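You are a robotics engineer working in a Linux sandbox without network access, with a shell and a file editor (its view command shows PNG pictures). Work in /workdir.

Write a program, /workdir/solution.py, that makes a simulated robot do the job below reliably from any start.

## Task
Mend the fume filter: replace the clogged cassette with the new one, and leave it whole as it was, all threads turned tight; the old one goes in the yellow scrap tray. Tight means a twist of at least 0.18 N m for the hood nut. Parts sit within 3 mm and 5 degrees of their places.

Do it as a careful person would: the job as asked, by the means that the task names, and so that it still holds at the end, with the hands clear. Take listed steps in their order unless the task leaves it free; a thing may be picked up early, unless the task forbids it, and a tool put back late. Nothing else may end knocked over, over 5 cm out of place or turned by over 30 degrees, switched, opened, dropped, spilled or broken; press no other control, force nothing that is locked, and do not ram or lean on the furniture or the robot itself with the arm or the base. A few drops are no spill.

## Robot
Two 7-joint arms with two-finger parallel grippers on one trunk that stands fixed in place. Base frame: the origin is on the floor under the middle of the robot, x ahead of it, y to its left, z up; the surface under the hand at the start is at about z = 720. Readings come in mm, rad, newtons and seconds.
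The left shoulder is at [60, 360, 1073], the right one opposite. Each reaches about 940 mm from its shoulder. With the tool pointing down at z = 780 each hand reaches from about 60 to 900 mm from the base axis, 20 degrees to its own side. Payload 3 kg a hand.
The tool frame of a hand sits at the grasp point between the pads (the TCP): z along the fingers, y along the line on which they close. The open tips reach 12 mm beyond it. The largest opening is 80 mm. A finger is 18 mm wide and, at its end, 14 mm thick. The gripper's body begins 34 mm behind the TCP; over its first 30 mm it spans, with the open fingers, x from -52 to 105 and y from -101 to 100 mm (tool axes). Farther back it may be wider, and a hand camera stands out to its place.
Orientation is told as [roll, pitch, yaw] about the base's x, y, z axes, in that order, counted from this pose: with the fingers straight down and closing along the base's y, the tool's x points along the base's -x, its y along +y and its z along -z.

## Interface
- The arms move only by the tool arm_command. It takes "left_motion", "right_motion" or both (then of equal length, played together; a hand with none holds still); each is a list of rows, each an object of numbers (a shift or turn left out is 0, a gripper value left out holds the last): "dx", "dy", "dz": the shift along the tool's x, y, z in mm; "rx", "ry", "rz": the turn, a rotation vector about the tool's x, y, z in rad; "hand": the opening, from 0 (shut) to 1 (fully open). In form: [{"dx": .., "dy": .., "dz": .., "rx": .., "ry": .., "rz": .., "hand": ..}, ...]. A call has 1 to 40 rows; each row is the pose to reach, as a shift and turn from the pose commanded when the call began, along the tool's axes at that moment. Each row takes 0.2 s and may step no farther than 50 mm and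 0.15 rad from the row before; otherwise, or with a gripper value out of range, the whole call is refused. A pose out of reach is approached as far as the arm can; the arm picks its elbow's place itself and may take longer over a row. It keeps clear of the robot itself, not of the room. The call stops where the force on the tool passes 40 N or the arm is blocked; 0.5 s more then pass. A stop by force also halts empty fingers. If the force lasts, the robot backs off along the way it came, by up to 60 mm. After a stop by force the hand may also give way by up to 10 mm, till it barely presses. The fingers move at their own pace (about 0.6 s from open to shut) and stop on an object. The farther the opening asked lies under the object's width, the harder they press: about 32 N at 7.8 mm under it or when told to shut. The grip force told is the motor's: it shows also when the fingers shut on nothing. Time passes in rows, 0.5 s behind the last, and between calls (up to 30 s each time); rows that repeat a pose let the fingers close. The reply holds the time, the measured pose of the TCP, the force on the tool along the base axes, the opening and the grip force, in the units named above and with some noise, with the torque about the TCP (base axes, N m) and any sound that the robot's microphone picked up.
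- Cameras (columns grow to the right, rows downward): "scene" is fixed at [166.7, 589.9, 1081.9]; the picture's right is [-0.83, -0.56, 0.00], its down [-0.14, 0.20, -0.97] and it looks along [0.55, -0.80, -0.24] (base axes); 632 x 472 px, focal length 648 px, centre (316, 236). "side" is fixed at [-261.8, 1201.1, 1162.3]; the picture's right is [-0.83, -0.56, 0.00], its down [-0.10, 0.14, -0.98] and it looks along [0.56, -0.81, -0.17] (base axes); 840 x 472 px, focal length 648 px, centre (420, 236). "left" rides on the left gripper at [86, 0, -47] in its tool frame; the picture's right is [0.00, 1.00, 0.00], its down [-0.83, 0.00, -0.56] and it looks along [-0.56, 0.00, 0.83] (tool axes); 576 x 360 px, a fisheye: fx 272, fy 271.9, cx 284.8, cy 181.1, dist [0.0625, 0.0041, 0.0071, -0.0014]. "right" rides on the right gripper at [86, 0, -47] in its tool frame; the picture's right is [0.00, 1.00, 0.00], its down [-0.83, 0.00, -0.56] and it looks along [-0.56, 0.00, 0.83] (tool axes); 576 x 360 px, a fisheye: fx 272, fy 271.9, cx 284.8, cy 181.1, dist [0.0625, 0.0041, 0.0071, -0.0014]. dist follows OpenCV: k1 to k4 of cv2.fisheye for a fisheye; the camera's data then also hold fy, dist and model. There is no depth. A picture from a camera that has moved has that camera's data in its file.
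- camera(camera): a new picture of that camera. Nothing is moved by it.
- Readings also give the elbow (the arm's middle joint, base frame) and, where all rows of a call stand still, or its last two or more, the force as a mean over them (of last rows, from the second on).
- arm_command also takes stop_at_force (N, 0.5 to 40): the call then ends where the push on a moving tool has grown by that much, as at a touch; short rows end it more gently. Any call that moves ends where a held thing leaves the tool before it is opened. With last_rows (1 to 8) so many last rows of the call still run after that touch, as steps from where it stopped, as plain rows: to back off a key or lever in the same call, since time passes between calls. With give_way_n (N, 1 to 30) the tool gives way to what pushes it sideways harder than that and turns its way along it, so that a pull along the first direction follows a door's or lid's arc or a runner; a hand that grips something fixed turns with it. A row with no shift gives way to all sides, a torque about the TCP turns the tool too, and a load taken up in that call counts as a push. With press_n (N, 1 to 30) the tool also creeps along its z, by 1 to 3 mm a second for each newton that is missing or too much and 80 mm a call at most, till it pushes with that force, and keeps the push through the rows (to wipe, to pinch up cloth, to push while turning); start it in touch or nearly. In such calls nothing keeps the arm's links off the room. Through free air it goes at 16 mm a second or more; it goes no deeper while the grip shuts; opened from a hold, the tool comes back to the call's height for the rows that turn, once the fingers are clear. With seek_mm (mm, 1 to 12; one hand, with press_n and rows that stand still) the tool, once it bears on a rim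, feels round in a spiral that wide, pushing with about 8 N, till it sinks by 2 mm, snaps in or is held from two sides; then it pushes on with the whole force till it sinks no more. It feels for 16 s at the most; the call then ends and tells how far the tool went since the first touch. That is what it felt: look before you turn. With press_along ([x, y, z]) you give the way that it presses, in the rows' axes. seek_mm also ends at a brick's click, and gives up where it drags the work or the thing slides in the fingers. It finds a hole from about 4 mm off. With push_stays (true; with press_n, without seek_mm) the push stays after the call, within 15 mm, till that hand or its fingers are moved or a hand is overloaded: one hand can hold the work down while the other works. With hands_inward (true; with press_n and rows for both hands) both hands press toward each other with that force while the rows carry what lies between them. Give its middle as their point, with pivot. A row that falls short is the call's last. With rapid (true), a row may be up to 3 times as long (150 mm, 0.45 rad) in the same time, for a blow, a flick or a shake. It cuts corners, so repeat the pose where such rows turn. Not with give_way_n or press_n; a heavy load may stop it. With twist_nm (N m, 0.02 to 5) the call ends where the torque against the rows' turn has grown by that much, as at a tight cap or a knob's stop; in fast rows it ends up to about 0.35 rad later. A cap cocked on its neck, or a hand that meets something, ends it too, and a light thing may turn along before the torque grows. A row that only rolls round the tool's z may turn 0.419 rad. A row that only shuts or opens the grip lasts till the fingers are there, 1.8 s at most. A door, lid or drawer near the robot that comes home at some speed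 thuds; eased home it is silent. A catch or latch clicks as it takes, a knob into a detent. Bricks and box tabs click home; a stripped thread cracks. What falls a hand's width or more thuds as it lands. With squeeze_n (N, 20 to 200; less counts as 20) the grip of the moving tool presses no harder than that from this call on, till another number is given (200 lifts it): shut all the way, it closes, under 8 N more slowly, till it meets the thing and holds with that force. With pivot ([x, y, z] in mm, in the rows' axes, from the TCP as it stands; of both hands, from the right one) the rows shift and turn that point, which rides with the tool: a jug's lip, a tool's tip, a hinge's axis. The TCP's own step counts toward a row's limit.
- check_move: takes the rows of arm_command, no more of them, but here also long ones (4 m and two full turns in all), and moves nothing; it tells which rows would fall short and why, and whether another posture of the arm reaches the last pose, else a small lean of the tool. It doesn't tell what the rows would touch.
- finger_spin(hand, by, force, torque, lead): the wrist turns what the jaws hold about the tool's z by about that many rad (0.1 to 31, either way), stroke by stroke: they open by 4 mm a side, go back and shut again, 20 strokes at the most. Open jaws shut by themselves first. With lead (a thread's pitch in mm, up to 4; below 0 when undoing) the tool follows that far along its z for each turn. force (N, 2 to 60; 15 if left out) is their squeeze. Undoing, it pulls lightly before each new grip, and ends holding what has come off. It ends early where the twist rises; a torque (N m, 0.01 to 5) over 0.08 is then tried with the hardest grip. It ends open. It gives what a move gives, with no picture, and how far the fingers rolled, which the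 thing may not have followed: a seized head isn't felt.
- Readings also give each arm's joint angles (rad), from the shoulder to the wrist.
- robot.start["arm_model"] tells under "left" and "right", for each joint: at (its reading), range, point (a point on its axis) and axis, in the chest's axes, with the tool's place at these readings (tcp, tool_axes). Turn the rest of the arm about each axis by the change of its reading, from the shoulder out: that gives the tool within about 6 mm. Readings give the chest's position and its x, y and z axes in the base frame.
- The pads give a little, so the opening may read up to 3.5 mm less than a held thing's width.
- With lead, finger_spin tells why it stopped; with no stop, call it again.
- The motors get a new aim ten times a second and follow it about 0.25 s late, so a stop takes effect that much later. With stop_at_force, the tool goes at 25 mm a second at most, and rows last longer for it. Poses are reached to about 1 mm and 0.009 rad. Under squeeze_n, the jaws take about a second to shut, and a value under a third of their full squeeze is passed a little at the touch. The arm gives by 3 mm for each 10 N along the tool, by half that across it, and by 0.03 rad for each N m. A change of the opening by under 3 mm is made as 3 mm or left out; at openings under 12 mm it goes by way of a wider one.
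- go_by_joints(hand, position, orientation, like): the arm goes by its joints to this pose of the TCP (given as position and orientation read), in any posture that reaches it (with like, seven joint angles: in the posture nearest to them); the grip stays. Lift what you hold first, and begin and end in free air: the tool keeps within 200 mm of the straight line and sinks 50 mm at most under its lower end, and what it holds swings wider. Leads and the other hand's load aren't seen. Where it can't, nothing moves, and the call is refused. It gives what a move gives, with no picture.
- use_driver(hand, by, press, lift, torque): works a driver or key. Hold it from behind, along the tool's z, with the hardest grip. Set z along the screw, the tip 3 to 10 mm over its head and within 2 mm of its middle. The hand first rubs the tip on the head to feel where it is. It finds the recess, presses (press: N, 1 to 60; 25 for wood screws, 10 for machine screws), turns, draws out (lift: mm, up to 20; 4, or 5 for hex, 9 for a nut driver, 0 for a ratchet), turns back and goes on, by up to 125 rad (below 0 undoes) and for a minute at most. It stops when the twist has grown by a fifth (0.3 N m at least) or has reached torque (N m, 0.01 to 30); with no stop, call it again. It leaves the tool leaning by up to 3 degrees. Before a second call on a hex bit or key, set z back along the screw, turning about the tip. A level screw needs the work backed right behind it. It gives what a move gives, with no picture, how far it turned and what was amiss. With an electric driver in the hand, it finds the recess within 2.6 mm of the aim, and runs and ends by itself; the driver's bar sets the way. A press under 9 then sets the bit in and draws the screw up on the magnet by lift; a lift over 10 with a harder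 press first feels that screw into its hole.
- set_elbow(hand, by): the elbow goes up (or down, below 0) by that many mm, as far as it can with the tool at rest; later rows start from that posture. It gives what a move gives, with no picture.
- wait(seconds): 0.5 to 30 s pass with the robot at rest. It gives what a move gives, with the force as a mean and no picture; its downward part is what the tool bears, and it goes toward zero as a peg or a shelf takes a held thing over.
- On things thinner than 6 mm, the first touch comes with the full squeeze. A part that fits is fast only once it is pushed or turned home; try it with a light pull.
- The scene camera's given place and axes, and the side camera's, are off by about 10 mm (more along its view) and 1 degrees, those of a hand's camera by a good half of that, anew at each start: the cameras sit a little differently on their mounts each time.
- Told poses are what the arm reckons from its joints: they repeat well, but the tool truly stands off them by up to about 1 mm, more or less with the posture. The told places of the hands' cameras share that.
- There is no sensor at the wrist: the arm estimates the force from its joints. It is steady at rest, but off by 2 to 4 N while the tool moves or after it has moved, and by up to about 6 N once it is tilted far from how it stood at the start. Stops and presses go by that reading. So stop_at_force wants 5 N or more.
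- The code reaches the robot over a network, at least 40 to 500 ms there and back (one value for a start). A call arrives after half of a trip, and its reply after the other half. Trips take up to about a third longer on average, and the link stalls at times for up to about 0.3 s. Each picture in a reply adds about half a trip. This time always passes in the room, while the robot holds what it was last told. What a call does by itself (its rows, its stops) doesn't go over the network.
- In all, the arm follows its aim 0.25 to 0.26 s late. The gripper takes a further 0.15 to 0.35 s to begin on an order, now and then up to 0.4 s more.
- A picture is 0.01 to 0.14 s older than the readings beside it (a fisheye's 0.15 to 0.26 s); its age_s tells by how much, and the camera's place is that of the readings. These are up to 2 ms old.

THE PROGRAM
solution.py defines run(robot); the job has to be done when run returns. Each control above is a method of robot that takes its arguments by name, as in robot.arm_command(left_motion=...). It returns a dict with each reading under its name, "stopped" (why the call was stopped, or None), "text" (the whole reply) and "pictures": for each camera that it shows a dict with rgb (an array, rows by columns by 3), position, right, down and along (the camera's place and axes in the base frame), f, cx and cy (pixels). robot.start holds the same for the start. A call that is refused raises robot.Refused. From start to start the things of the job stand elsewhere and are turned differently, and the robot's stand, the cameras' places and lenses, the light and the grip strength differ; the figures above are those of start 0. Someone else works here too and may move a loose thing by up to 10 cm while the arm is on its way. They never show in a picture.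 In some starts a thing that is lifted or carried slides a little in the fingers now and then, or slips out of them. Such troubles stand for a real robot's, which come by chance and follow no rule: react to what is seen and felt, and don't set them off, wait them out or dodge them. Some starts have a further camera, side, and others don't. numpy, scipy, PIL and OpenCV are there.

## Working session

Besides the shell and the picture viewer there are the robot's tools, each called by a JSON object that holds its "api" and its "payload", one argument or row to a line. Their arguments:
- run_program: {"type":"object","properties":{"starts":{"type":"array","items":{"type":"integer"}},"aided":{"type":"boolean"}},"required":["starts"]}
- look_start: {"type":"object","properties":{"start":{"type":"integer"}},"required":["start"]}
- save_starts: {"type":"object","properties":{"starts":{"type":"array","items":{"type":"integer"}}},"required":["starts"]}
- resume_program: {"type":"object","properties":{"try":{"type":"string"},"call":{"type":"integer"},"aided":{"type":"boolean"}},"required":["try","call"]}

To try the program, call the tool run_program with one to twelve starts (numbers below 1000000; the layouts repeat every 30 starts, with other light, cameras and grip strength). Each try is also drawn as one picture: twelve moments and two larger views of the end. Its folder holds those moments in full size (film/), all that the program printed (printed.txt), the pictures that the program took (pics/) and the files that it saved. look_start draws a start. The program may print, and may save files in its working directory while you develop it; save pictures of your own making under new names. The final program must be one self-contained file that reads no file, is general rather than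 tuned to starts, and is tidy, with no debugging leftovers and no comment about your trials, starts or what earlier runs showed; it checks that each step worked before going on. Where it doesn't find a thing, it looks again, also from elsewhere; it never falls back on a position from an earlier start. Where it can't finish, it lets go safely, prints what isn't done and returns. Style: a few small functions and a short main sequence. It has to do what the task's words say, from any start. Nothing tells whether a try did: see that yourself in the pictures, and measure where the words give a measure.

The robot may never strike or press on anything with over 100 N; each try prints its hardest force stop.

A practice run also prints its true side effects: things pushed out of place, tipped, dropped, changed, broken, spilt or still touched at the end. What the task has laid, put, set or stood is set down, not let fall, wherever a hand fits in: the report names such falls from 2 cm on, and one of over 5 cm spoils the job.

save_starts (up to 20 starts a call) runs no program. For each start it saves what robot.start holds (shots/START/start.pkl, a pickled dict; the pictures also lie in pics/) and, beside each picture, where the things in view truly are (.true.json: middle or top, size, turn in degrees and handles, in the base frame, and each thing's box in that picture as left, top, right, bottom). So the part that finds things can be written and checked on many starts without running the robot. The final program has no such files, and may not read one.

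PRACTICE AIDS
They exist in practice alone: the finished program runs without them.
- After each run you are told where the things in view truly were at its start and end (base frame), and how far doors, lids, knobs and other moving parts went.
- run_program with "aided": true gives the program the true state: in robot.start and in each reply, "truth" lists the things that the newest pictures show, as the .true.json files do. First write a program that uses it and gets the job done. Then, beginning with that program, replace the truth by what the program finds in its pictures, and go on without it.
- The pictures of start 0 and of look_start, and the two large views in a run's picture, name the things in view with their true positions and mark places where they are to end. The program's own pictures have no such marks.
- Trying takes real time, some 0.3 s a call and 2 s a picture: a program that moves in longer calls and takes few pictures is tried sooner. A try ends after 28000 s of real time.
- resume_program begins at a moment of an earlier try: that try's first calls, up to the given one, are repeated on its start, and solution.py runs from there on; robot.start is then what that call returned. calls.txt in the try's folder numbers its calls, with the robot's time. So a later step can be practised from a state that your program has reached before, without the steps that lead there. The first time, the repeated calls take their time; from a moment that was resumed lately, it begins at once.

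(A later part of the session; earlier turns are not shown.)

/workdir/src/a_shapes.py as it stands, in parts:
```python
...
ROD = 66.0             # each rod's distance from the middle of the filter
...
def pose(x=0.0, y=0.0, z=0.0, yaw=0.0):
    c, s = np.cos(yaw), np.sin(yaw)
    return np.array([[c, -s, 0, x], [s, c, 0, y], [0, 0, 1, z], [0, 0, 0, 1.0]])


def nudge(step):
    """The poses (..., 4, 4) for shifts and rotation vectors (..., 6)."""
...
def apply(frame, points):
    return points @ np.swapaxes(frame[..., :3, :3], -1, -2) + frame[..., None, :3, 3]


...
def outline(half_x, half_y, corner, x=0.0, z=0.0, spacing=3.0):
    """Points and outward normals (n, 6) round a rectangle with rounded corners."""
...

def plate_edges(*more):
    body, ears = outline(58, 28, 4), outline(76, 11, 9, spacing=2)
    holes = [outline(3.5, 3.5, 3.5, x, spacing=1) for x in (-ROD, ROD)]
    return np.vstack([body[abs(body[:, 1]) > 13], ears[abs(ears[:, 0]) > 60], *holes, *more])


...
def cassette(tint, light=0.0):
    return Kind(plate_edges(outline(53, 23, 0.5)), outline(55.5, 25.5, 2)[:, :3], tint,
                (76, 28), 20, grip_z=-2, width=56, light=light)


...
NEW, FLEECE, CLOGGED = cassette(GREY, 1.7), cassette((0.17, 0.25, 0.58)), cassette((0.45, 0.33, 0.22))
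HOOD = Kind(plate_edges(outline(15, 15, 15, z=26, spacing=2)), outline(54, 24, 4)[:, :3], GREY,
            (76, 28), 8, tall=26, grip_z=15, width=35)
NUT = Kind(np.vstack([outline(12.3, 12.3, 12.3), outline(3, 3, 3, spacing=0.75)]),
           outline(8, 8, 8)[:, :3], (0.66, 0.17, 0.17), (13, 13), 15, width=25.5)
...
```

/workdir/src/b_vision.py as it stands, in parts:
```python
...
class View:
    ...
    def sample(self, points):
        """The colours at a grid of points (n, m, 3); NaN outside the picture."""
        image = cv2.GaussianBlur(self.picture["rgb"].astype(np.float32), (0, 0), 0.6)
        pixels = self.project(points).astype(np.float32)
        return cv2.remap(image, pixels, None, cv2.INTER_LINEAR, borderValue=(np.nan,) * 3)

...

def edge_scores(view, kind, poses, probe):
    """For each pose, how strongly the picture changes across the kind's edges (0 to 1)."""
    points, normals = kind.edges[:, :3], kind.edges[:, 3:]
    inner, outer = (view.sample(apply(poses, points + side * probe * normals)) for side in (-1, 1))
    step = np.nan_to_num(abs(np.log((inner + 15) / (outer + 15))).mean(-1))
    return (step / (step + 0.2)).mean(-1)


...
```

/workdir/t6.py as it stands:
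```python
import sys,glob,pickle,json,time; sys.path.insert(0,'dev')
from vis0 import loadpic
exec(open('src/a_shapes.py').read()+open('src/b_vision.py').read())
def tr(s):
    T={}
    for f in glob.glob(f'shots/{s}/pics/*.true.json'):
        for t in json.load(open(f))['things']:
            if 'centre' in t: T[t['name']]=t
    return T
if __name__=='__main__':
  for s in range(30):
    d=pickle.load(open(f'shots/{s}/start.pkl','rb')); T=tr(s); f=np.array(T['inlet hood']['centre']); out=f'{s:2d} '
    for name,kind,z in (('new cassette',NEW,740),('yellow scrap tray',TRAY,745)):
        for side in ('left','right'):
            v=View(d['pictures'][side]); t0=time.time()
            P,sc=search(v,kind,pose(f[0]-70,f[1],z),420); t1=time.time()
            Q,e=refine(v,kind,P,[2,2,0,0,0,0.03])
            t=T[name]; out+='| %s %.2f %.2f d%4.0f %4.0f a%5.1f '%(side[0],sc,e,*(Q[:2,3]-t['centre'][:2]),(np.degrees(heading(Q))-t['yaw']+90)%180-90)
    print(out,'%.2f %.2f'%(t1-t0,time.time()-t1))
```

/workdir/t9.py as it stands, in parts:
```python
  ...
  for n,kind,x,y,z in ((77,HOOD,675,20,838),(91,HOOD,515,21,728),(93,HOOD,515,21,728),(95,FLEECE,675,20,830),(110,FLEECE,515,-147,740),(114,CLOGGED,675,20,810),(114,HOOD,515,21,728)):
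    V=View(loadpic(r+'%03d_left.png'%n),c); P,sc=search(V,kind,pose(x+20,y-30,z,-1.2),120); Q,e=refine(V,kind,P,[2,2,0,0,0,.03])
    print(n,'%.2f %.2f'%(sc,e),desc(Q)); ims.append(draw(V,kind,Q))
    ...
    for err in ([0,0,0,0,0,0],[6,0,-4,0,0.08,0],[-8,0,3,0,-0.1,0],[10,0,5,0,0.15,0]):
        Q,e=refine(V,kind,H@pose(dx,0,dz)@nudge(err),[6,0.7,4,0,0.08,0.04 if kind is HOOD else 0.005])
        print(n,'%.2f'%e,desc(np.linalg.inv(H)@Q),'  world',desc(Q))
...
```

View /workdir/v/a.png

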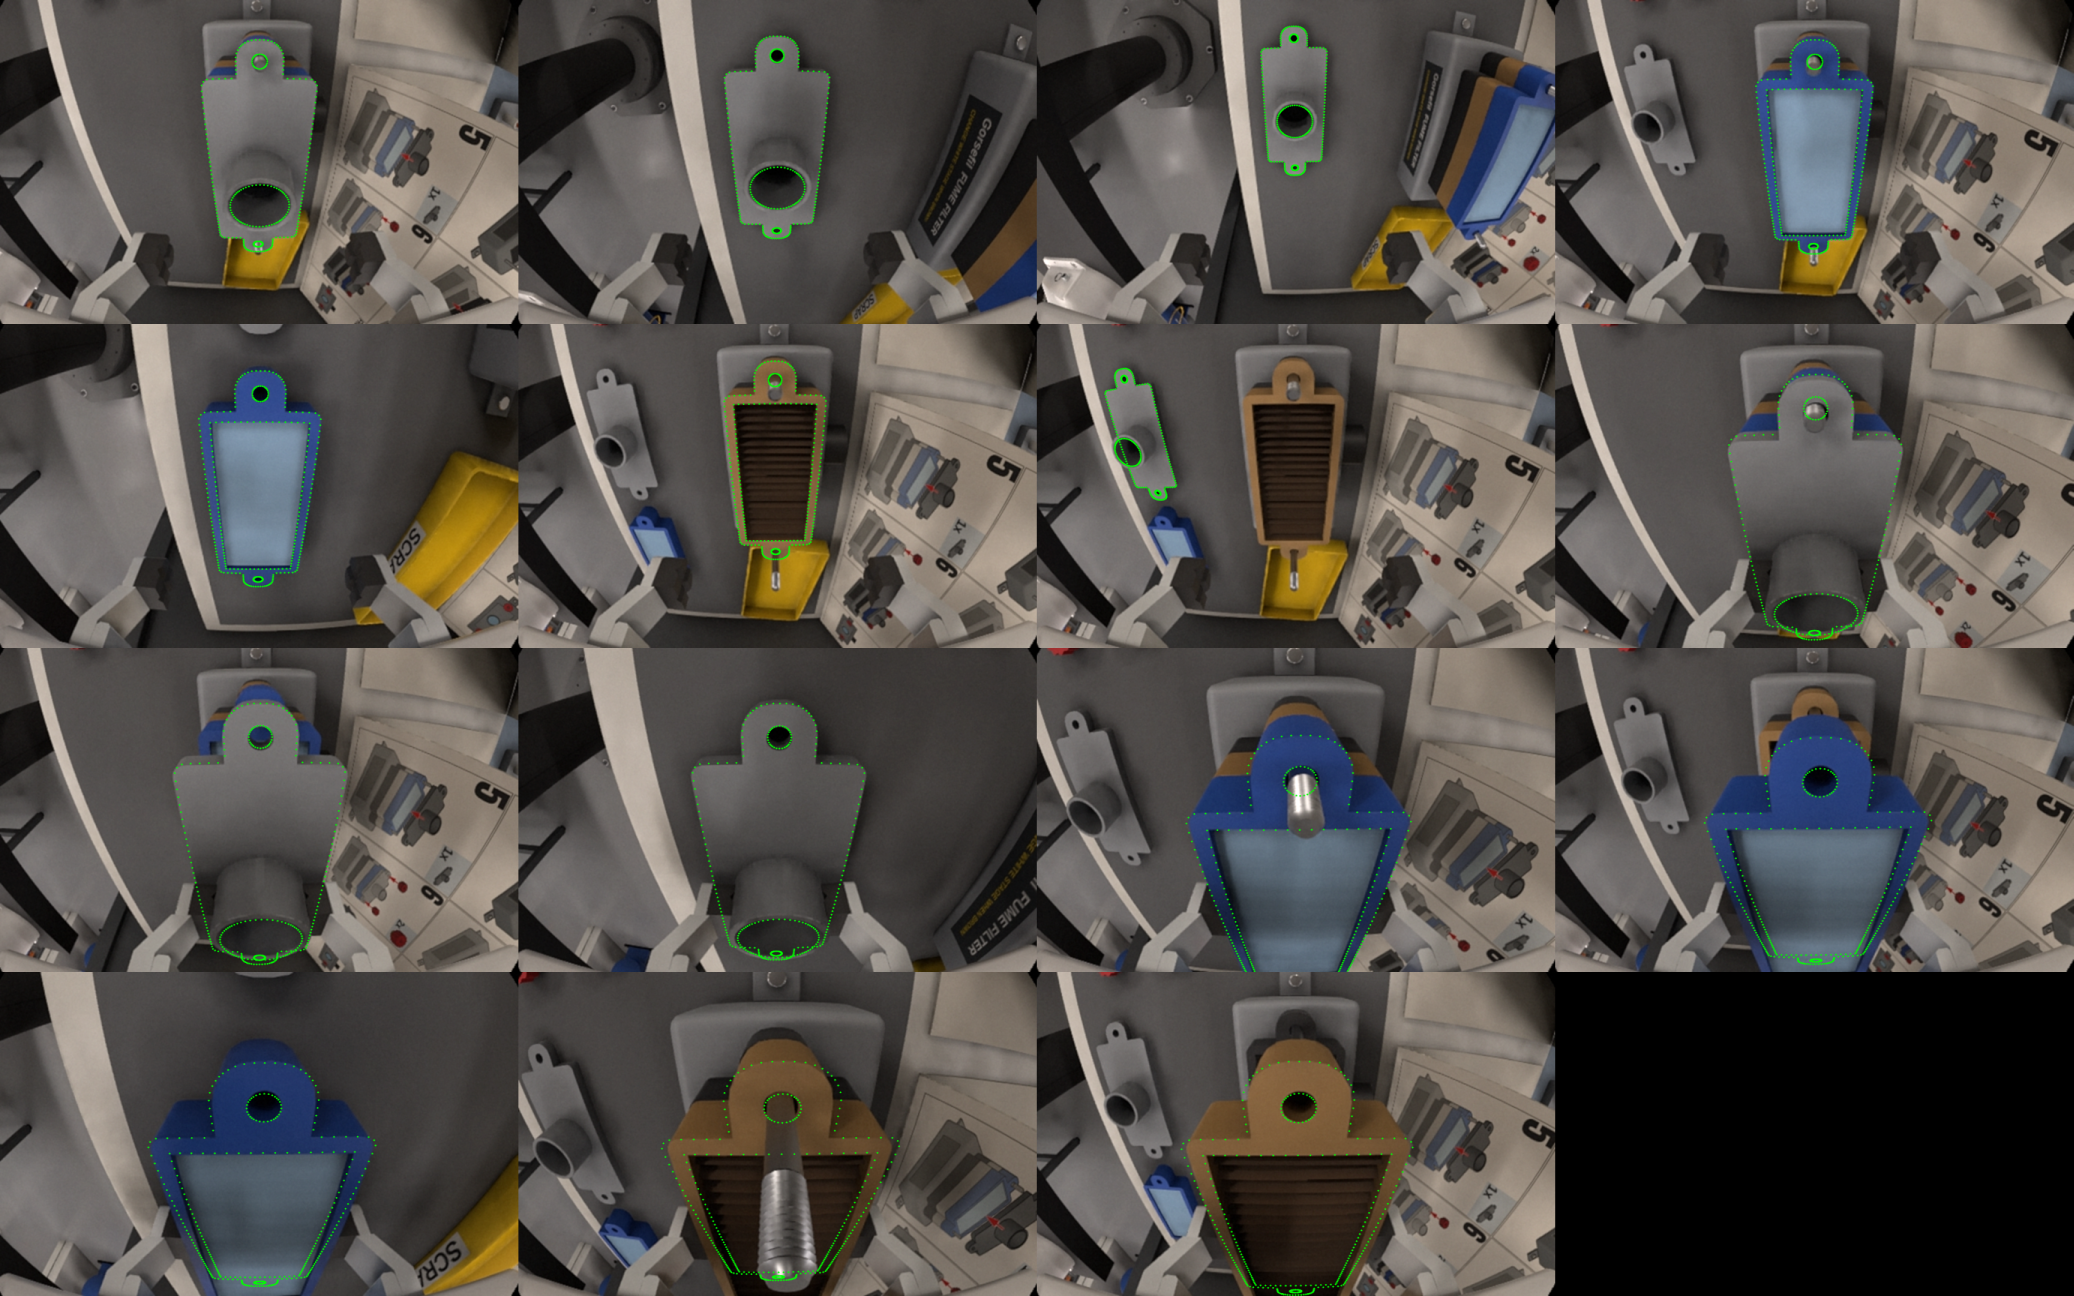

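```bash
cd /workdir; python3 - <<'E'
import re
s=open('src/a_shapes.py').read()
s=s.replace('''def plate_edges(*more):
    body, ears = outline(58, 28, 4), outline(76, 11, 9, spacing=2)
    holes = [outline(3.5, 3.5, 3.5, x, spacing=1) for x in (-ROD, ROD)]
    return np.vstack([body[abs(body[:, 1]) > 13], ears[abs(ears[:, 0]) > 60], *holes, *more])
''','''def opening(*shape, **where):
    return outline(*shape, **where) * [1, 1, 1, -1, -1, -1]


def plate_edges(window):
    body, ears = outline(58, 28, 4), outline(76, 11, 9, spacing=2)
    holes = [opening(3.5, 3.5, 3.5, x=x, spacing=1) for x in (-ROD, ROD)]
    return np.vstack([body[abs(body[:, 1]) > 13], ears[abs(ears[:, 0]) > 60], *holes, window])
''')
s=s.replace("plate_edges(outline(53, 23, 0.5))","plate_edges(opening(53, 23, 0.5))").replace("plate_edges(outline(15, 15, 15, z=26, spacing=2))","plate_edges(opening(15, 15, 15, z=26, spacing=2))").replace("outline(3, 3, 3, spacing=0.75)","opening(3, 3, 3, spacing=0.75)")
open('src/a_shapes.py','w').write(s)
s=open('src/b_vision.py').read()
i=s.index('def edge_scores')
s=s[:i]+'''def edge_scores(view, edges, poses, probe):
    """For each pose, how well its edges part one even colour from others (0 to 1)."""
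    inner, outer = (np.log(view.sample(apply(poses, edges[:, :3] + side * probe * edges[:, 3:])) + 15)
                    for side in (-1, 1))
    seen = np.isfinite(inner)
    own = np.where(seen, inner, 0).sum(1, keepdims=True) / (seen.sum(1, keepdims=True) + 1e-9)
    step = abs(inner - outer).mean(-1)
    return np.nan_to_num(step / (step + 0.2) * np.exp(-(abs(inner - own).mean(-1) / 0.6) ** 2)).mean(-1)


def refine(view, edges, guess, spread, finest=0.5):
    """The pose near guess whose edges fit the picture best; spread is the doubt in each axis."""
    random = np.random.default_rng(0)
    mean, scatter = np.zeros(6), np.diag(spread) ** 2
    for probe in np.geomspace(min(spread[0] * 0.7, 2.5), finest, 16):
        steps = random.multivariate_normal(mean, scatter, 500, check_valid="ignore")
        elite = steps[np.argsort(-edge_scores(view, edges, guess @ nudge(steps), probe))[:30]]
        scatter = 0.6 * (elite - mean).T @ (elite - mean) / len(elite) + 0.2 * scatter
        mean = elite.mean(0)
    found = guess @ nudge(mean)
    return found, edge_scores(view, edges, found[None], 1.2)[0]

'''
open('src/b_vision.py','w').write(s)
s=open('t9.py').read()
s=s.replace("refine(V,kind,P,","refine(V,kind.edges,P,").replace("refine(V,kind,H@pose(dx,0,dz)@nudge(err),[6,0.7,4,0,0.08,0.04 if kind is HOOD else 0.005])","refine(V,kind.edges[(kind.edges[:,0]<-5)|(kind.edges[:,2]>0)],H@pose(dx,0,dz)@nudge(err),[6,0.7,4,0,0.08,0.04 if kind is HOOD else 0.005],0.25)")
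open('t9.py','w').write(s)
E
time python3 t9.py
```

```text
77 0.63 0.59 [674.9  21.1 838. ] [  0.    0.  -90.1]
91 0.90 0.71 [515.   21.4 728. ] [  0.    0.  -89.8]
93 0.90 0.71 [515.1  21.3 728. ] [  0.    0.  -89.8]
95 0.60 0.58 [675.4  20.4 830. ] [  0.    0.  -90.6]
110 0.63 0.60 [ 515.1 -146.8  740. ] [  0.    0.  -90.2]
114 0.71 0.63 [675.2  20.2 810. ] [  0.    0.  -90.2]
114 0.84 0.67 [515.7  21.5 728. ] [  0.    0.  -89.8]
82 0.49 [ -0.7   0.1 -15.6] [ 0.  -0.5 -0.1]   world [675.4  20.3 837.8] [ -0.1  -0.8 -90.4]
82 0.50 [ -1.1   0.  -15.4] [-0.  -0.8 -0.2]   world [675.3  20.7 838. ] [ -0.1  -1.1 -90.4]
82 0.50 [ -1.1  -0.  -15.4] [ 0.  -0.8 -0.3]   world [675.3  20.7 838. ] [ -0.   -1.1 -90.5]
82 0.50 [ -1.2   0.  -15.4] [-0.  -0.7 -0.2]   world [675.3  20.7 838. ] [ -0.1  -1.  -90.4]
84 0.52 [ -0.4   0.2 -15.7] [-0.  -0.7  0. ]   world [675.2  20.  867.9] [ -0.1  -1.  -90.2]
84 0.53 [ -0.3   0.2 -15.8] [ 0.  -0.7  0. ]   world [675.1  20.  867.9] [ -0.1  -1.  -90.2]
84 0.53 [ -0.3   0.1 -15.7] [ 0.  -0.8 -0.1]   world [675.1  20.  868. ] [ -0.1  -1.1 -90.3]
84 0.52 [ -0.3   0.3 -15.7] [ 0.  -0.8  0.1]   world [675.2  20.  868. ] [ -0.1  -1.1 -90.2]
88 0.64 [ -0.4  -0.5 -15.5] [ 0.  -0.6 -0.6]   world [514.7  20.8 728.1] [ -0.1  -0.9 -90.4]
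88 0.64 [ -0.4  -0.3 -15.5] [-0.  -0.6 -0.5]   world [514.8  20.8 728. ] [ -0.1  -0.9 -90.3]
88 0.63 [ -0.4  -0.5 -15.5] [ 0.  -0.4 -0.7]   world [514.6  20.8 728. ] [ -0.   -0.7 -90.4]
88 0.64 [ -0.4  -0.2 -15.5] [-0.  -0.5 -0.4]   world [514.9  20.8 728. ] [ -0.1  -0.8 -90.2]
101 0.55 [ 2.  -0.1  6.9] [ 0.  -0.2 -0.6]   world [674.8  20.3 830.2] [  0.3  -0.2 -90.3]
101 0.55 [ 2.  -0.1  6.9] [-0.  -0.2 -0.7]   world [674.8  20.3 830.2] [  0.3  -0.1 -90.4]
101 0.55 [ 2.  -0.1  6.9] [ 0.  -0.2 -0.6]   world [674.8  20.3 830.3] [  0.3  -0.2 -90.3]
101 0.55 [ 2.  -0.1  6.9] [-0.  -0.1 -0.6]   world [674.8  20.3 830.2] [  0.3  -0.1 -90.3]
103 0.61 [ 2.1 -0.   6.9] [ 0.  -0.3 -0.5]   world [674.5  20.3 880.6] [  0.3  -0.3 -90.3]
103 0.61 [ 2.1 -0.   6.9] [-0.  -0.4 -0.6]   world [674.5  20.3 880.7] [  0.3  -0.3 -90.3]
103 0.61 [ 2.1 -0.1  6.9] [ 0.  -0.3 -0.6]   world [674.5  20.3 880.7] [  0.3  -0.3 -90.3]
103 0.61 [ 2.1 -0.1  6.9] [-0.  -0.3 -0.6]   world [674.5  20.3 880.7] [  0.2  -0.3 -90.3]
107 0.64 [2.  0.  6.8] [-0.   0.5 -0.3]   world [ 515.3 -146.8  740.4] [  0.2  -0.  -90.2]
107 0.64 [2.  0.  6.8] [-0.   0.5 -0.3]   world [ 515.3 -146.8  740.4] [  0.2  -0.1 -90.2]
107 0.64 [ 2.  -0.   6.8] [ 0.   0.4 -0.4]   world [ 515.2 -146.9  740.4] [  0.2  -0.1 -90.3]
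107 0.64 [2.  0.  6.8] [-0.   0.5 -0.3]   world [ 515.3 -146.9  740.4] [  0.2  -0.  -90.2]
120 0.57 [1.9 0.1 7.5] [0.  0.3 0.1]   world [675.1  20.4 810.3] [ -0.2   0.1 -90. ]
120 0.57 [1.9 0.1 7.5] [0.  0.3 0.1]   world [675.1  20.4 810.3] [ -0.2   0.1 -90. ]
120 0.57 [1.9 0.1 7.4] [-0.   0.3  0. ]   world [675.1  20.4 810.3] [ -0.2   0.2 -90.1]
120 0.57 [1.9 0.1 7.4] [0.  0.3 0.1]   world [675.1  20.4 810.2] [ -0.2   0.2 -90. ]
123 0.65 [2.  0.  7.5] [-0.   0.2 -0.1]   world [674.3  20.6 879.9] [ -0.2   0.1 -90.2]
123 0.65 [2.  0.1 7.6] [-0.   0.1 -0. ]   world [674.4  20.6 880. ] [ -0.2  -0.  -90.2]
123 0.65 [2.  0.  7.5] [ 0.   0.3 -0.1]   world [674.3  20.6 879.9] [ -0.2   0.1 -90.2]
123 0.65 [ 2.  -0.   7.6] [-0.   0.1 -0.1]   world [674.3  20.6 880. ] [ -0.2  -0.  -90.3]
real	0m20.842s
user	0m17.276s
sys	0m3.942s
```

```bash
cd /workdir; cat dev/e5.py | head -80; grep -v "^ fine\|TRUTH" runs/007_start1/printed.txt | cut -c1-420 | tail -60
```

```text
def tr(A,name):
    t=truth(A.st,name); print('   TRUTH',name,[(q['centre'],q['yaw'],q['tilt']) for q in t])
def extra(r): print({k:v for k,v in r.items() if not k.startswith(('left','right_','chest','stopped ')) and k not in('text','truth','pictures')})
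def down(L,n=8):
    L.cmd([{'dz':2.*i} for i in range(1,n+1)],stop_at_force=6); L.brief('down')
def run(robot):
    st=dict(robot.start); L=Arm(robot,'left',st); Rr=Arm(robot,'right',st)
    x,y=675,20; R=ori(-90)
    L.grip(80); L.go([x,y+2,890],R); L.go([515,-145,890],R); L.go([515,-145,735],R); L.grip(0); L.go([515,-145,875],R); L.go([x-2,y+4,866],ori(-89)); L.pic()
    down(L); r=L.cmd([{}]*2,press_n=6,seek_mm=5); L.brief('seek'); extra(r); L.pic(); tr(L,'fleece cassette')
    L.grip(80); L.go([x,y+2,890],R); L.go([515,21,890],R); L.go([515,21,743],R); L.grip(0); L.go([515,21,880],R); L.go([x+2,y+2,876],R); L.pic()
    down(L); r=L.cmd([{}]*2,press_n=6,seek_mm=5); L.brief('seek'); extra(r); L.pic(); tr(L,'inlet hood')
    L.grip(48); L.go([x,y,900],R); R=ori(0); L.go([575,150,890],R); L.go([545,150,775],R); L.pic(); L.go([575,150,775],R); L.pic(); L.go([575,150,735],R); L.pic(); L.grip(0); L.pic()
    L.go([575,150,880],R); R=ori(70); L.go([x,y+66,875],R); L.pic()
    for dx,dy in ((0,0),(1.5,0),(0,-3),(2,2)):
        print('=====',dx,dy)
        L.go([x+dx,y+66+dy,866],R); down(L); L.pic(); tr(L,'hood nut')
        r=L.cmd([{}]*2,press_n=5,seek_mm=4); L.brief('seek'); extra(r); L.pic(); tr(L,'hood nut')
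        if dx!=2: L.cmd([{'dz':-2.*i} for i in range(1,5)],stop_at_force=6); L.brief('up')
grip left t 626.8 [675.4, 21.7, 802.3] [-0.009, 0.002, -1.574] F [-2.1, 0.3, -1.3] M [-0.01, -0.25, -0.06] w 80.1 0.0 stop None
go left t 628.3 [675.1, 22.7, 889.8] [-0.004, 0.0, -1.573] F [-1.3, -0.5, -1.6] M [-0.12, -0.2, -0.23] w 80.1 0.1 stop None
go left t 630.9 [525.4, -135.3, 889.6] [0.005, 0.005, -1.573] F [0.7, -2.2, 0.6] M [0.26, 0.12, -0.05] w 80.1 0.0 stop None
go left t 633.0 [515.1, -146.1, 735.2] [0.002, -0.007, -1.564] F [-0.2, -0.6, 0.4] M [0.01, -0.01, -0.12] w 80.1 0.0 stop None
grip left t 635.4 [515.1, -145.7, 735.1] [0.002, -0.007, -1.564] F [0.0, -0.5, 0.3] M [0.02, 0.01, -0.1] w 55.4 30.7 stop None
go left t 637.3 [515.0, -144.7, 865.2] [-0.004, -0.001, -1.573] F [-0.9, -1.5, -1.3] M [0.11, -0.01, -0.17] w 55.4 31.1 stop None
go left t 639.9 [672.8, 23.1, 866.6] [0.001, 0.003, -1.553] F [-2.1, -1.1, 0.7] M [0.03, -0.14, -0.12] w 55.4 31.1 stop None
down left t 642.9 [674.1, 22.5, 859.6] [0.004, 0.007, -1.557] F [0.9, -2.4, -0.2] M [0.07, -0.09, -0.17] w 55.4 30.7 stop stopped in row 8 (left hand): the force on the tool changed by as much as was asked; the commanded pose now lies on the row's line, as far along as the tool got
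seek left t 648.2 [675.5, 20.9, 825.2] [0.0, -0.007, -1.567] F [-2.2, -0.6, 1.2] M [0.09, -0.28, -0.05] w 55.4 31.6 stop stopped in row 2 (left hand): it sank and bears again, or is held from two sides; the commanded pose is now the measured one
{'stopped': 'stopped in row 2 (left hand): it sank and bears again, or is held from two sides; the commanded pose is now the measured one', 'time_s': 648.2, 'the left tool went since the first touch': [1.5, -1.4, -34.3]}
grip left t 650.5 [675.5, 21.0, 825.3] [0.0, -0.007, -1.567] F [-1.9, -1.0, 1.0] M [0.07, -0.31, -0.09] w 80.1 0.1 stop None
go left t 652.2 [674.7, 21.8, 890.2] [0.002, 0.004, -1.567] F [-2.4, -0.5, 0.4] M [-0.05, -0.21, -0.13] w 80.1 0.1 stop None
go left t 654.4 [514.5, 22.1, 889.4] [-0.002, -0.003, -1.574] F [-1.6, -1.2, -0.2] M [0.14, 0.06, -0.16] w 80.1 0.1 stop None
go left t 656.3 [515.7, 20.3, 743.8] [-0.002, -0.003, -1.576] F [-2.2, 0.5, 0.7] M [-0.1, -0.24, -0.08] w 80.1 0.0 stop None
grip left t 658.7 [515.7, 20.6, 743.7] [-0.004, -0.003, -1.576] F [-1.8, 0.1, 0.1] M [-0.09, -0.2, -0.08] w 35.1 30.8 stop None
go left t 660.6 [514.9, 20.6, 880.1] [0.004, 0.002, -1.568] F [-0.4, -0.4, -1.3] M [-0.05, 0.02, -0.21] w 35.1 30.0 stop None
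go left t 662.7 [676.9, 22.0, 876.1] [0.0, 0.0, -1.569] F [-2.6, 1.4, -0.3] M [-0.18, -0.15, -0.11] w 35.1 30.7 stop None
down left t 665.4 [677.5, 22.0, 870.2] [0.0, -0.002, -1.568] F [-1.3, 0.2, 0.3] M [-0.1, -0.17, 0.01] w 35.1 31.0 stop stopped in row 6 (left hand): the force on the tool changed by as much as was asked; the commanded pose now lies on the row's line, as far along as the tool got
seek left t 670.4 [675.9, 20.4, 853.7] [0.0, 0.004, -1.571] F [-0.6, -0.3, 0.5] M [-0.15, 0.04, -0.23] w 35.1 31.2 stop stopped in row 2 (left hand): it sank and bears again, or is held from two sides; the commanded pose is now the measured one
{'stopped': 'stopped in row 2 (left hand): it sank and bears again, or is held from two sides; the commanded pose is now the measured one', 'time_s': 670.4, 'the left tool went since the first touch': [-1.3, -1.9, -16.5]}
grip left t 672.6 [676.1, 20.3, 853.8] [0.0, 0.005, -1.571] F [-0.3, -0.5, 0.3] M [-0.08, 0.05, -0.2] w 48.1 0.0 stop None
go left t 673.9 [674.8, 20.3, 899.1] [0.0, 0.004, -1.571] F [0.0, -0.9, 0.4] M [0.13, 0.03, -0.21] w 48.1 0.0 stop None
go left t 677.6 [574.9, 150.0, 889.7] [-0.004, -0.004, 0.0] F [-1.6, -1.4, -1.2] M [0.11, -0.23, -0.09] w 48.1 0.0 stop None
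go left t 679.4 [544.9, 149.3, 775.8] [-0.002, 0.002, -0.002] F [-0.9, -0.9, 0.3] M [0.08, -0.04, -0.06] w 48.1 0.1 stop None
go left t 681.4 [575.1, 150.5, 774.4] [-0.002, 0.003, -0.004] F [-2.5, 0.0, -1.4] M [-0.05, -0.16, -0.07] w 48.1 0.1 stop None
go left t 683.3 [574.4, 150.5, 735.2] [0.004, -0.003, 0.007] F [-2.3, 0.8, 0.4] M [-0.06, -0.19, -0.13] w 48.1 0.0 stop None
grip left t 685.6 [574.4, 150.5, 735.2] [0.005, 0.0, 0.007] F [-1.6, 0.7, 0.8] M [-0.05, -0.13, -0.14] w 25.0 31.2 stop None
go left t 688.0 [574.8, 150.1, 879.7] [-0.002, 0.002, -0.003] F [-2.7, 0.2, -0.9] M [-0.03, -0.31, -0.08] w 25.0 30.5 stop None
go left t 691.1 [675.4, 85.2, 875.9] [-0.002, -0.004, 1.218] F [-1.4, -1.4, 1.7] M [0.02, -0.03, -0.19] w 25.0 30.9 stop None
===== 0 0
go left t 692.8 [674.4, 86.8, 865.2] [0.0, -0.003, 1.227] F [-0.6, -0.8, 0.7] M [0.07, -0.12, -0.21] w 25.0 31.6 stop None
down left t 694.6 [675.1, 86.0, 859.7] [0.0, -0.003, 1.227] F [-1.1, -1.5, 0.3] M [0.11, -0.11, -0.12] w 25.0 30.9 stop stopped in row 5 (left hand): the force on the tool changed by as much as was asked; the commanded pose now lies on the row's line, as far along as the tool got
seek left t 711.0 [675.1, 86.1, 859.6] [0.007, 0.003, 1.237] F [-1.6, -0.9, 1.2] M [-0.04, -0.12, -0.09] w 25.0 30.8 stop stopped in row 2 (left hand): it sank and bears again, or is held from two sides; the commanded pose is now the measured one
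{'stopped': 'stopped in row 2 (left hand): it sank and bears again, or is held from two sides; the commanded pose is now the measured one', 'time_s': 711.0, 'the left tool went since the first touch': [0.1, 0.0, -0.1]}
up left t 713.1 [675.2, 86.0, 859.8] [0.009, 0.003, 1.236] F [-1.0, -2.1, 0.3] M [0.11, -0.01, -0.02] w 25.0 31.1 stop stopped in row 3 (left hand): the force on the tool changed by as much as was asked; the commanded pose now lies on the row's line, as far along as the tool got
===== 1.5 0
go left t 714.2 [676.7, 85.9, 865.5] [-0.003, -0.002, 1.227] F [-2.0, -1.7, -0.8] M [0.09, -0.22, -0.13] w 25.0 31.3 stop None
down left t 716.0 [676.7, 86.2, 861.8] [-0.003, 0.0, 1.227] F [-1.8, -1.8, 0.1] M [0.19, -0.26, -0.04] w 25.0 31.3 stop stopped in row 5 (left hand): the force on the tool changed by as much as was asked; the commanded pose now lies on the row's line, as far along as the tool got
seek left t 721.8 [675.3, 86.4, 859.9] [-0.005, 0.0, 1.217] F [-1.8, -1.6, 0.6] M [0.15, -0.22, -0.15] w 25.0 31.1 stop stopped in row 2 (left hand): it sank and bears again, or is held from two sides; the commanded pose is now the measured one
{'stopped': 'stopped in row 2 (left hand): it sank and bears again, or is held from two sides; the commanded pose is now the measured one', 'time_s': 721.8, 'the left tool went since the first touch': [-1.6, 0.6, -2.0]}
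up left t 723.9 [675.3, 86.3, 860.1] [-0.007, 0.0, 1.218] F [-1.2, -0.6, 0.4] M [0.02, -0.22, -0.17] w 25.0 30.8 stop stopped in row 3 (left hand): the force on the tool changed by as much as was asked; the commanded pose now lies on the row's line, as far along as the tool got
===== 0 -3
go left t 725.0 [674.9, 83.1, 866.0] [0.005, 0.003, 1.218] F [-1.5, 0.1, 0.3] M [0.0, -0.08, -0.27] w 25.0 31.5 stop None
down left t 726.8 [675.6, 82.8, 862.4] [0.005, 0.003, 1.218] F [-2.2, 0.3, 1.3] M [0.08, -0.11, -0.13] w 25.0 31.5 stop stopped in row 4 (left hand): the force on the tool changed by as much as was asked; the commanded pose now lies on the row's line, as far along as the tool got
seek left t 735.7 [675.3, 85.9, 860.1] [0.011, 0.005, 1.215] F [-2.4, 0.0, -1.2] M [-0.01, -0.15, -0.2] w 25.0 30.5 stop stopped in row 2 (left hand): it sank and bears again, or is held from two sides; the commanded pose is now the measured one
{'stopped': 'stopped in row 2 (left hand): it sank and bears again, or is held from two sides; the commanded pose is now the measured one', 'time_s': 735.7, 'the left tool went since the first touch': [-0.7, 3.1, -2.3]}
up left t 737.7 [675.5, 85.9, 860.3] [0.01, 0.005, 1.216] F [-1.2, -0.5, -1.1] M [0.07, -0.01, -0.11] w 25.0 30.9 stop stopped in row 3 (left hand): the force on the tool changed by as much as was asked; the commanded pose now lies on the row's line, as far along as the tool got
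===== 2 2
go left t 738.7 [677.0, 87.7, 865.8] [0.0, 0.002, 1.225] F [-2.6, 0.5, -1.8] M [-0.12, -0.25, -0.18] w 25.0 31.5 stop None
down left t 740.6 [677.5, 87.5, 862.9] [0.0, 0.002, 1.224] F [-1.8, 0.6, -0.6] M [-0.05, -0.12, -0.22] w 25.0 31.6 stop stopped in row 4 (left hand): the force on the tool changed by as much as was asked; the commanded pose now lies on the row's line, as far along as the tool got
seek left t 746.7 [675.7, 87.5, 860.3] [-0.004, 0.002, 1.225] F [0.1, -0.8, 0.2] M [0.13, -0.05, -0.05] w 25.0 30.6 stop stopped in row 2 (left hand): it sank and bears again, or is held from two sides; the commanded pose is now the measured one
{'stopped': 'stopped in row 2 (left hand): it sank and bears again, or is held from two sides; the commanded pose is now the measured one', 'time_s': 746.7, 'the left tool went since the first touch': [-1.6, -0.4, -2.5]}
```

```bash
cd /workdir; cat dev/e6.py; grep -v "^ fine" runs/008_start1/printed.txt | cut -c1-330 | grep -v "^left\|^right\|^chest" | head -50
```

```text
def tr(A,name):
    t=truth(A.st,name); print('   TRUTH',name,[(q['centre'],q['yaw'],q['tilt'],q['foot_top_z']) for q in t])
def extra(r): print({k:v for k,v in r.items() if not k.startswith(('left_','right_','chest','stopped ')) and k not in('text','truth','pictures')})
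def down(L,n=8):
    L.cmd([{'dz':2.*i} for i in range(1,n+1)],stop_at_force=6); L.brief('down')
def run(robot):
    st=dict(robot.start); L=Arm(robot,'left',st); Rr=Arm(robot,'right',st)
    x,y=675,20
    for i in range(5):
        r=L.upd(robot.finger_spin(hand='left',by=31,force=25,lead=1.0,torque=0.25)); extra(r); L.brief('spin'); L.pic(); tr(L,'hood nut')
        if r['stopped']: break
    print(r['text'])
    L.grip(0); L.brief('g')
    for i in range(4):
        r=L.cmd([{'rz':0.02}]*3); L.brief('twist'); extra(r)
    L.pic(); tr(L,'hood nut')
    L.grip(48)
    L.go([x,y+66,900]); R=ori(0); L.go([575,150,890],R); L.go([525,149,775],R); L.go([525,149,735],R); L.grip(0)
    L.go([575,150,885],R); R=ori(90); L.go([x,y-66,875],R); L.go([x+1,y-66,866],R); down(L)
    r=L.cmd([{}]*2,press_n=5,seek_mm=4); L.brief('seek'); extra(r); L.pic(); tr(L,'hood nut')
    for i in range(10):
        r=L.cmd([{'rz':0.4*k} for k in range(1,13)],twist_nm=0.15); L.brief('stroke'); extra(r); L.pic(); tr(L,'hood nut')
        if r['stopped']: break
        L.grip(40); L.cmd([{'rz':-0.4*k} for k in range(1,13)]+[{'rz':-4.8,'dz':0.76}]); L.grip(0)
{'stopped': None, 'time_s': 813.9, 'fingers rolled': 21.118, 'strokes': 7}
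spin left t 813.9 [675.2, 86.6, 856.3] [0.016, -0.006, 2.082] F [-2.4, -0.8, 1.3] M [0.11, -0.13, -0.23] w 39.0 0.1 stop None
   TRUTH hood nut [([675.0, 86.0, 848.0], -150.0, 0, [840.0, 855.0]), ([525.0, 149.0, 727.0], -90.0, 0, [720.0, 735.0])]
{'stopped': None, 'time_s': 878.8, 'fingers rolled': 15.708, 'strokes': 6}
spin left t 878.8 [675.2, 86.2, 854.1] [0.012, -0.005, 2.077] F [-2.1, 0.7, 0.8] M [-0.2, -0.18, -0.08] w 39.0 0.2 stop None
   TRUTH hood nut [([675.0, 86.0, 845.0], 29.0, 0, [838.0, 853.0]), ([525.0, 149.0, 727.0], -90.0, 0, [720.0, 735.0])]
{'stopped': 'the twist at the wrist rose to the torque asked for', 'time_s': 903.1, 'fingers rolled': 0.541, 'strokes': 2}
spin left t 903.1 [675.2, 85.9, 853.6] [-0.002, 0.004, -0.836] F [-0.9, 1.3, 0.4] M [-0.19, 0.04, -0.14] w 39.0 0.1 stop the twist at the wrist rose to the torque asked for
   TRUTH hood nut [([675.0, 86.0, 845.0], -18.0, 0, [838.0, 853.0]), ([525.0, 149.0, 727.0], -90.0, 0, [720.0, 735.0])]
time_s: 903.1
fingers rolled: 0.541
strokes: 2
stopped: the twist at the wrist rose to the torque asked for
grip left t 905.4 [675.2, 85.9, 853.6] [-0.003, 0.0, -0.836] F [-1.6, 1.8, 2.6] M [-0.34, 0.03, -0.12] w 25.0 30.9 stop None
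g left t 905.4 [675.2, 85.9, 853.6] [-0.003, 0.0, -0.836] F [-1.6, 1.8, 2.6] M [-0.34, 0.03, -0.12] w 25.0 30.9 stop None
twist left t 907.0 [675.2, 85.9, 853.6] [-0.005, 0.004, -0.857] F [-0.9, 1.2, -0.1] M [-0.27, -0.02, -0.05] w 25.0 31.1 stop None
{'stopped': None, 'time_s': 907.0, "left joints allow a turn about the tool's z of": [3.665, -2.967]}
twist left t 908.5 [675.2, 85.9, 853.6] [-0.005, 0.002, -0.873] F [-0.9, 1.1, 0.1] M [-0.14, 0.01, 0.01] w 25.0 30.8 stop None
{'stopped': None, 'time_s': 908.5, "left joints allow a turn about the tool's z of": [3.665, -2.967]}
twist left t 910.1 [675.2, 85.9, 853.6] [-0.005, 0.0, -0.899] F [0.5, 0.8, -0.1] M [-0.23, -0.02, 0.0] w 25.0 31.4 stop None
{'stopped': None, 'time_s': 910.1, "left joints allow a turn about the tool's z of": [3.665, -2.967]}
twist left t 911.6 [675.2, 85.9, 853.6] [-0.005, 0.004, -0.918] F [-0.9, 0.7, 1.5] M [-0.13, 0.06, -0.07] w 25.0 30.8 stop None
{'stopped': None, 'time_s': 911.6, "left joints allow a turn about the tool's z of": [3.665, -2.967]}
   TRUTH hood nut [([675.0, 86.0, 845.0], -20.0, 0, [838.0, 853.0]), ([525.0, 149.0, 727.0], -90.0, 0, [720.0, 735.0])]
grip left t 913.8 [675.2, 85.9, 853.6] [-0.005, 0.003, -0.92] F [-1.0, 1.0, 0.5] M [-0.13, 0.01, -0.21] w 48.1 0.0 stop None
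go left t 915.1 [675.5, 86.0, 900.4] [-0.005, 0.003, -0.92] F [-0.2, -0.9, -0.9] M [0.01, 0.08, -0.15] w 48.1 0.1 stop None
go left t 917.6 [574.7, 149.9, 890.1] [0.002, -0.002, 0.003] F [-0.3, 0.1, -0.2] M [-0.08, 0.14, -0.17] w 48.1 0.1 stop None
go left t 919.6 [524.6, 149.0, 774.4] [0.003, 0.0, 0.002] F [-1.6, -0.7, 1.5] M [-0.04, -0.01, -0.19] w 48.1 0.1 stop None
go left t 920.9 [524.8, 149.1, 735.6] [-0.002, -0.002, 0.0] F [-1.8, -0.3, 0.3] M [-0.05, -0.17, -0.1] w 48.1 0.1 stop None
grip left t 922.6 [524.8, 149.1, 735.6] [-0.002, -0.002, 0.0] F [-1.7, -0.4, 0.3] M [-0.04, -0.16, -0.11] w 25.0 30.9 stop None
go left t 924.7 [575.4, 149.4, 884.7] [-0.002, -0.002, 0.0] F [-0.8, 0.1, -0.4] M [-0.09, -0.01, -0.21] w 25.0 31.4 stop None
go left t 928.6 [673.9, -46.3, 873.6] [0.0, 0.004, 1.562] F [-1.3, 1.2, -0.4] M [-0.18, 0.09, -0.26] w 25.0 31.4 stop None
go left t 929.6 [676.8, -45.5, 866.5] [0.005, -0.002, 1.571] F [-0.8, 0.0, -1.0] M [-0.01, -0.01, -0.14] w 25.0 31.2 stop None
down left t 931.5 [675.2, -46.3, 860.1] [0.006, -0.005, 1.571] F [-3.3, -1.7, -0.5] M [0.09, 0.02, -0.02] w 25.0 30.8 stop stopped in row 5 (left hand): the force on the tool changed by as much as was asked; the commanded pose now lies on the row's line, as far along as the tool got
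seek left t 935.7 [675.2, -46.3, 860.0] [0.004, -0.004, 1.571] F [-2.1, -0.4, -0.5] M [0.05, -0.05, -0.01] w 25.0 31.1 stop stopped in row 2 (left hand): it sank and bears again, or is held from two sides; the commanded pose is now the measured one
{'stopped': 'stopped in row 2 (left hand): it sank and bears again, or is held from two sides; the commanded pose is now the measured one', 'time_s': 935.7, "left joints allow a turn about the tool's z of": [6.109, -0.175], 'the left tool went since the first touch': [0.0, 0.0, 0.0]}
   TRUTH hood nut [([675.0, 86.0, 845.0], -20.0, 0, [838.0, 853.0]), ([675.0, -46.0, 851.0], 0.0, 0, [844.0, 859.0])]
stroke left t 938.7 [675.1, -46.0, 859.6] [0.002, 0.005, -0.892] F [-1.6, -0.5, 0.2] M [-0.12, -0.1, -0.13] w 25.0 30.9 stop stopped in row 7 (left hand): the torque grew by the amount asked; the commanded pose is now the measured one
{'stopped': 'stopped in row 7 (left hand): the torque grew by the amount asked; the commanded pose is now the measured one', 'time_s': 938.7, "left joints allow a turn about the tool's z of": [3.665, -2.618]}
   TRUTH hood nut [([675.0, 86.0, 845.0], -20.0, 0, [838.0, 853.0]), ([675.0, -46.0, 851.0], -141.0, 0, [843.0, 858.0])]
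```

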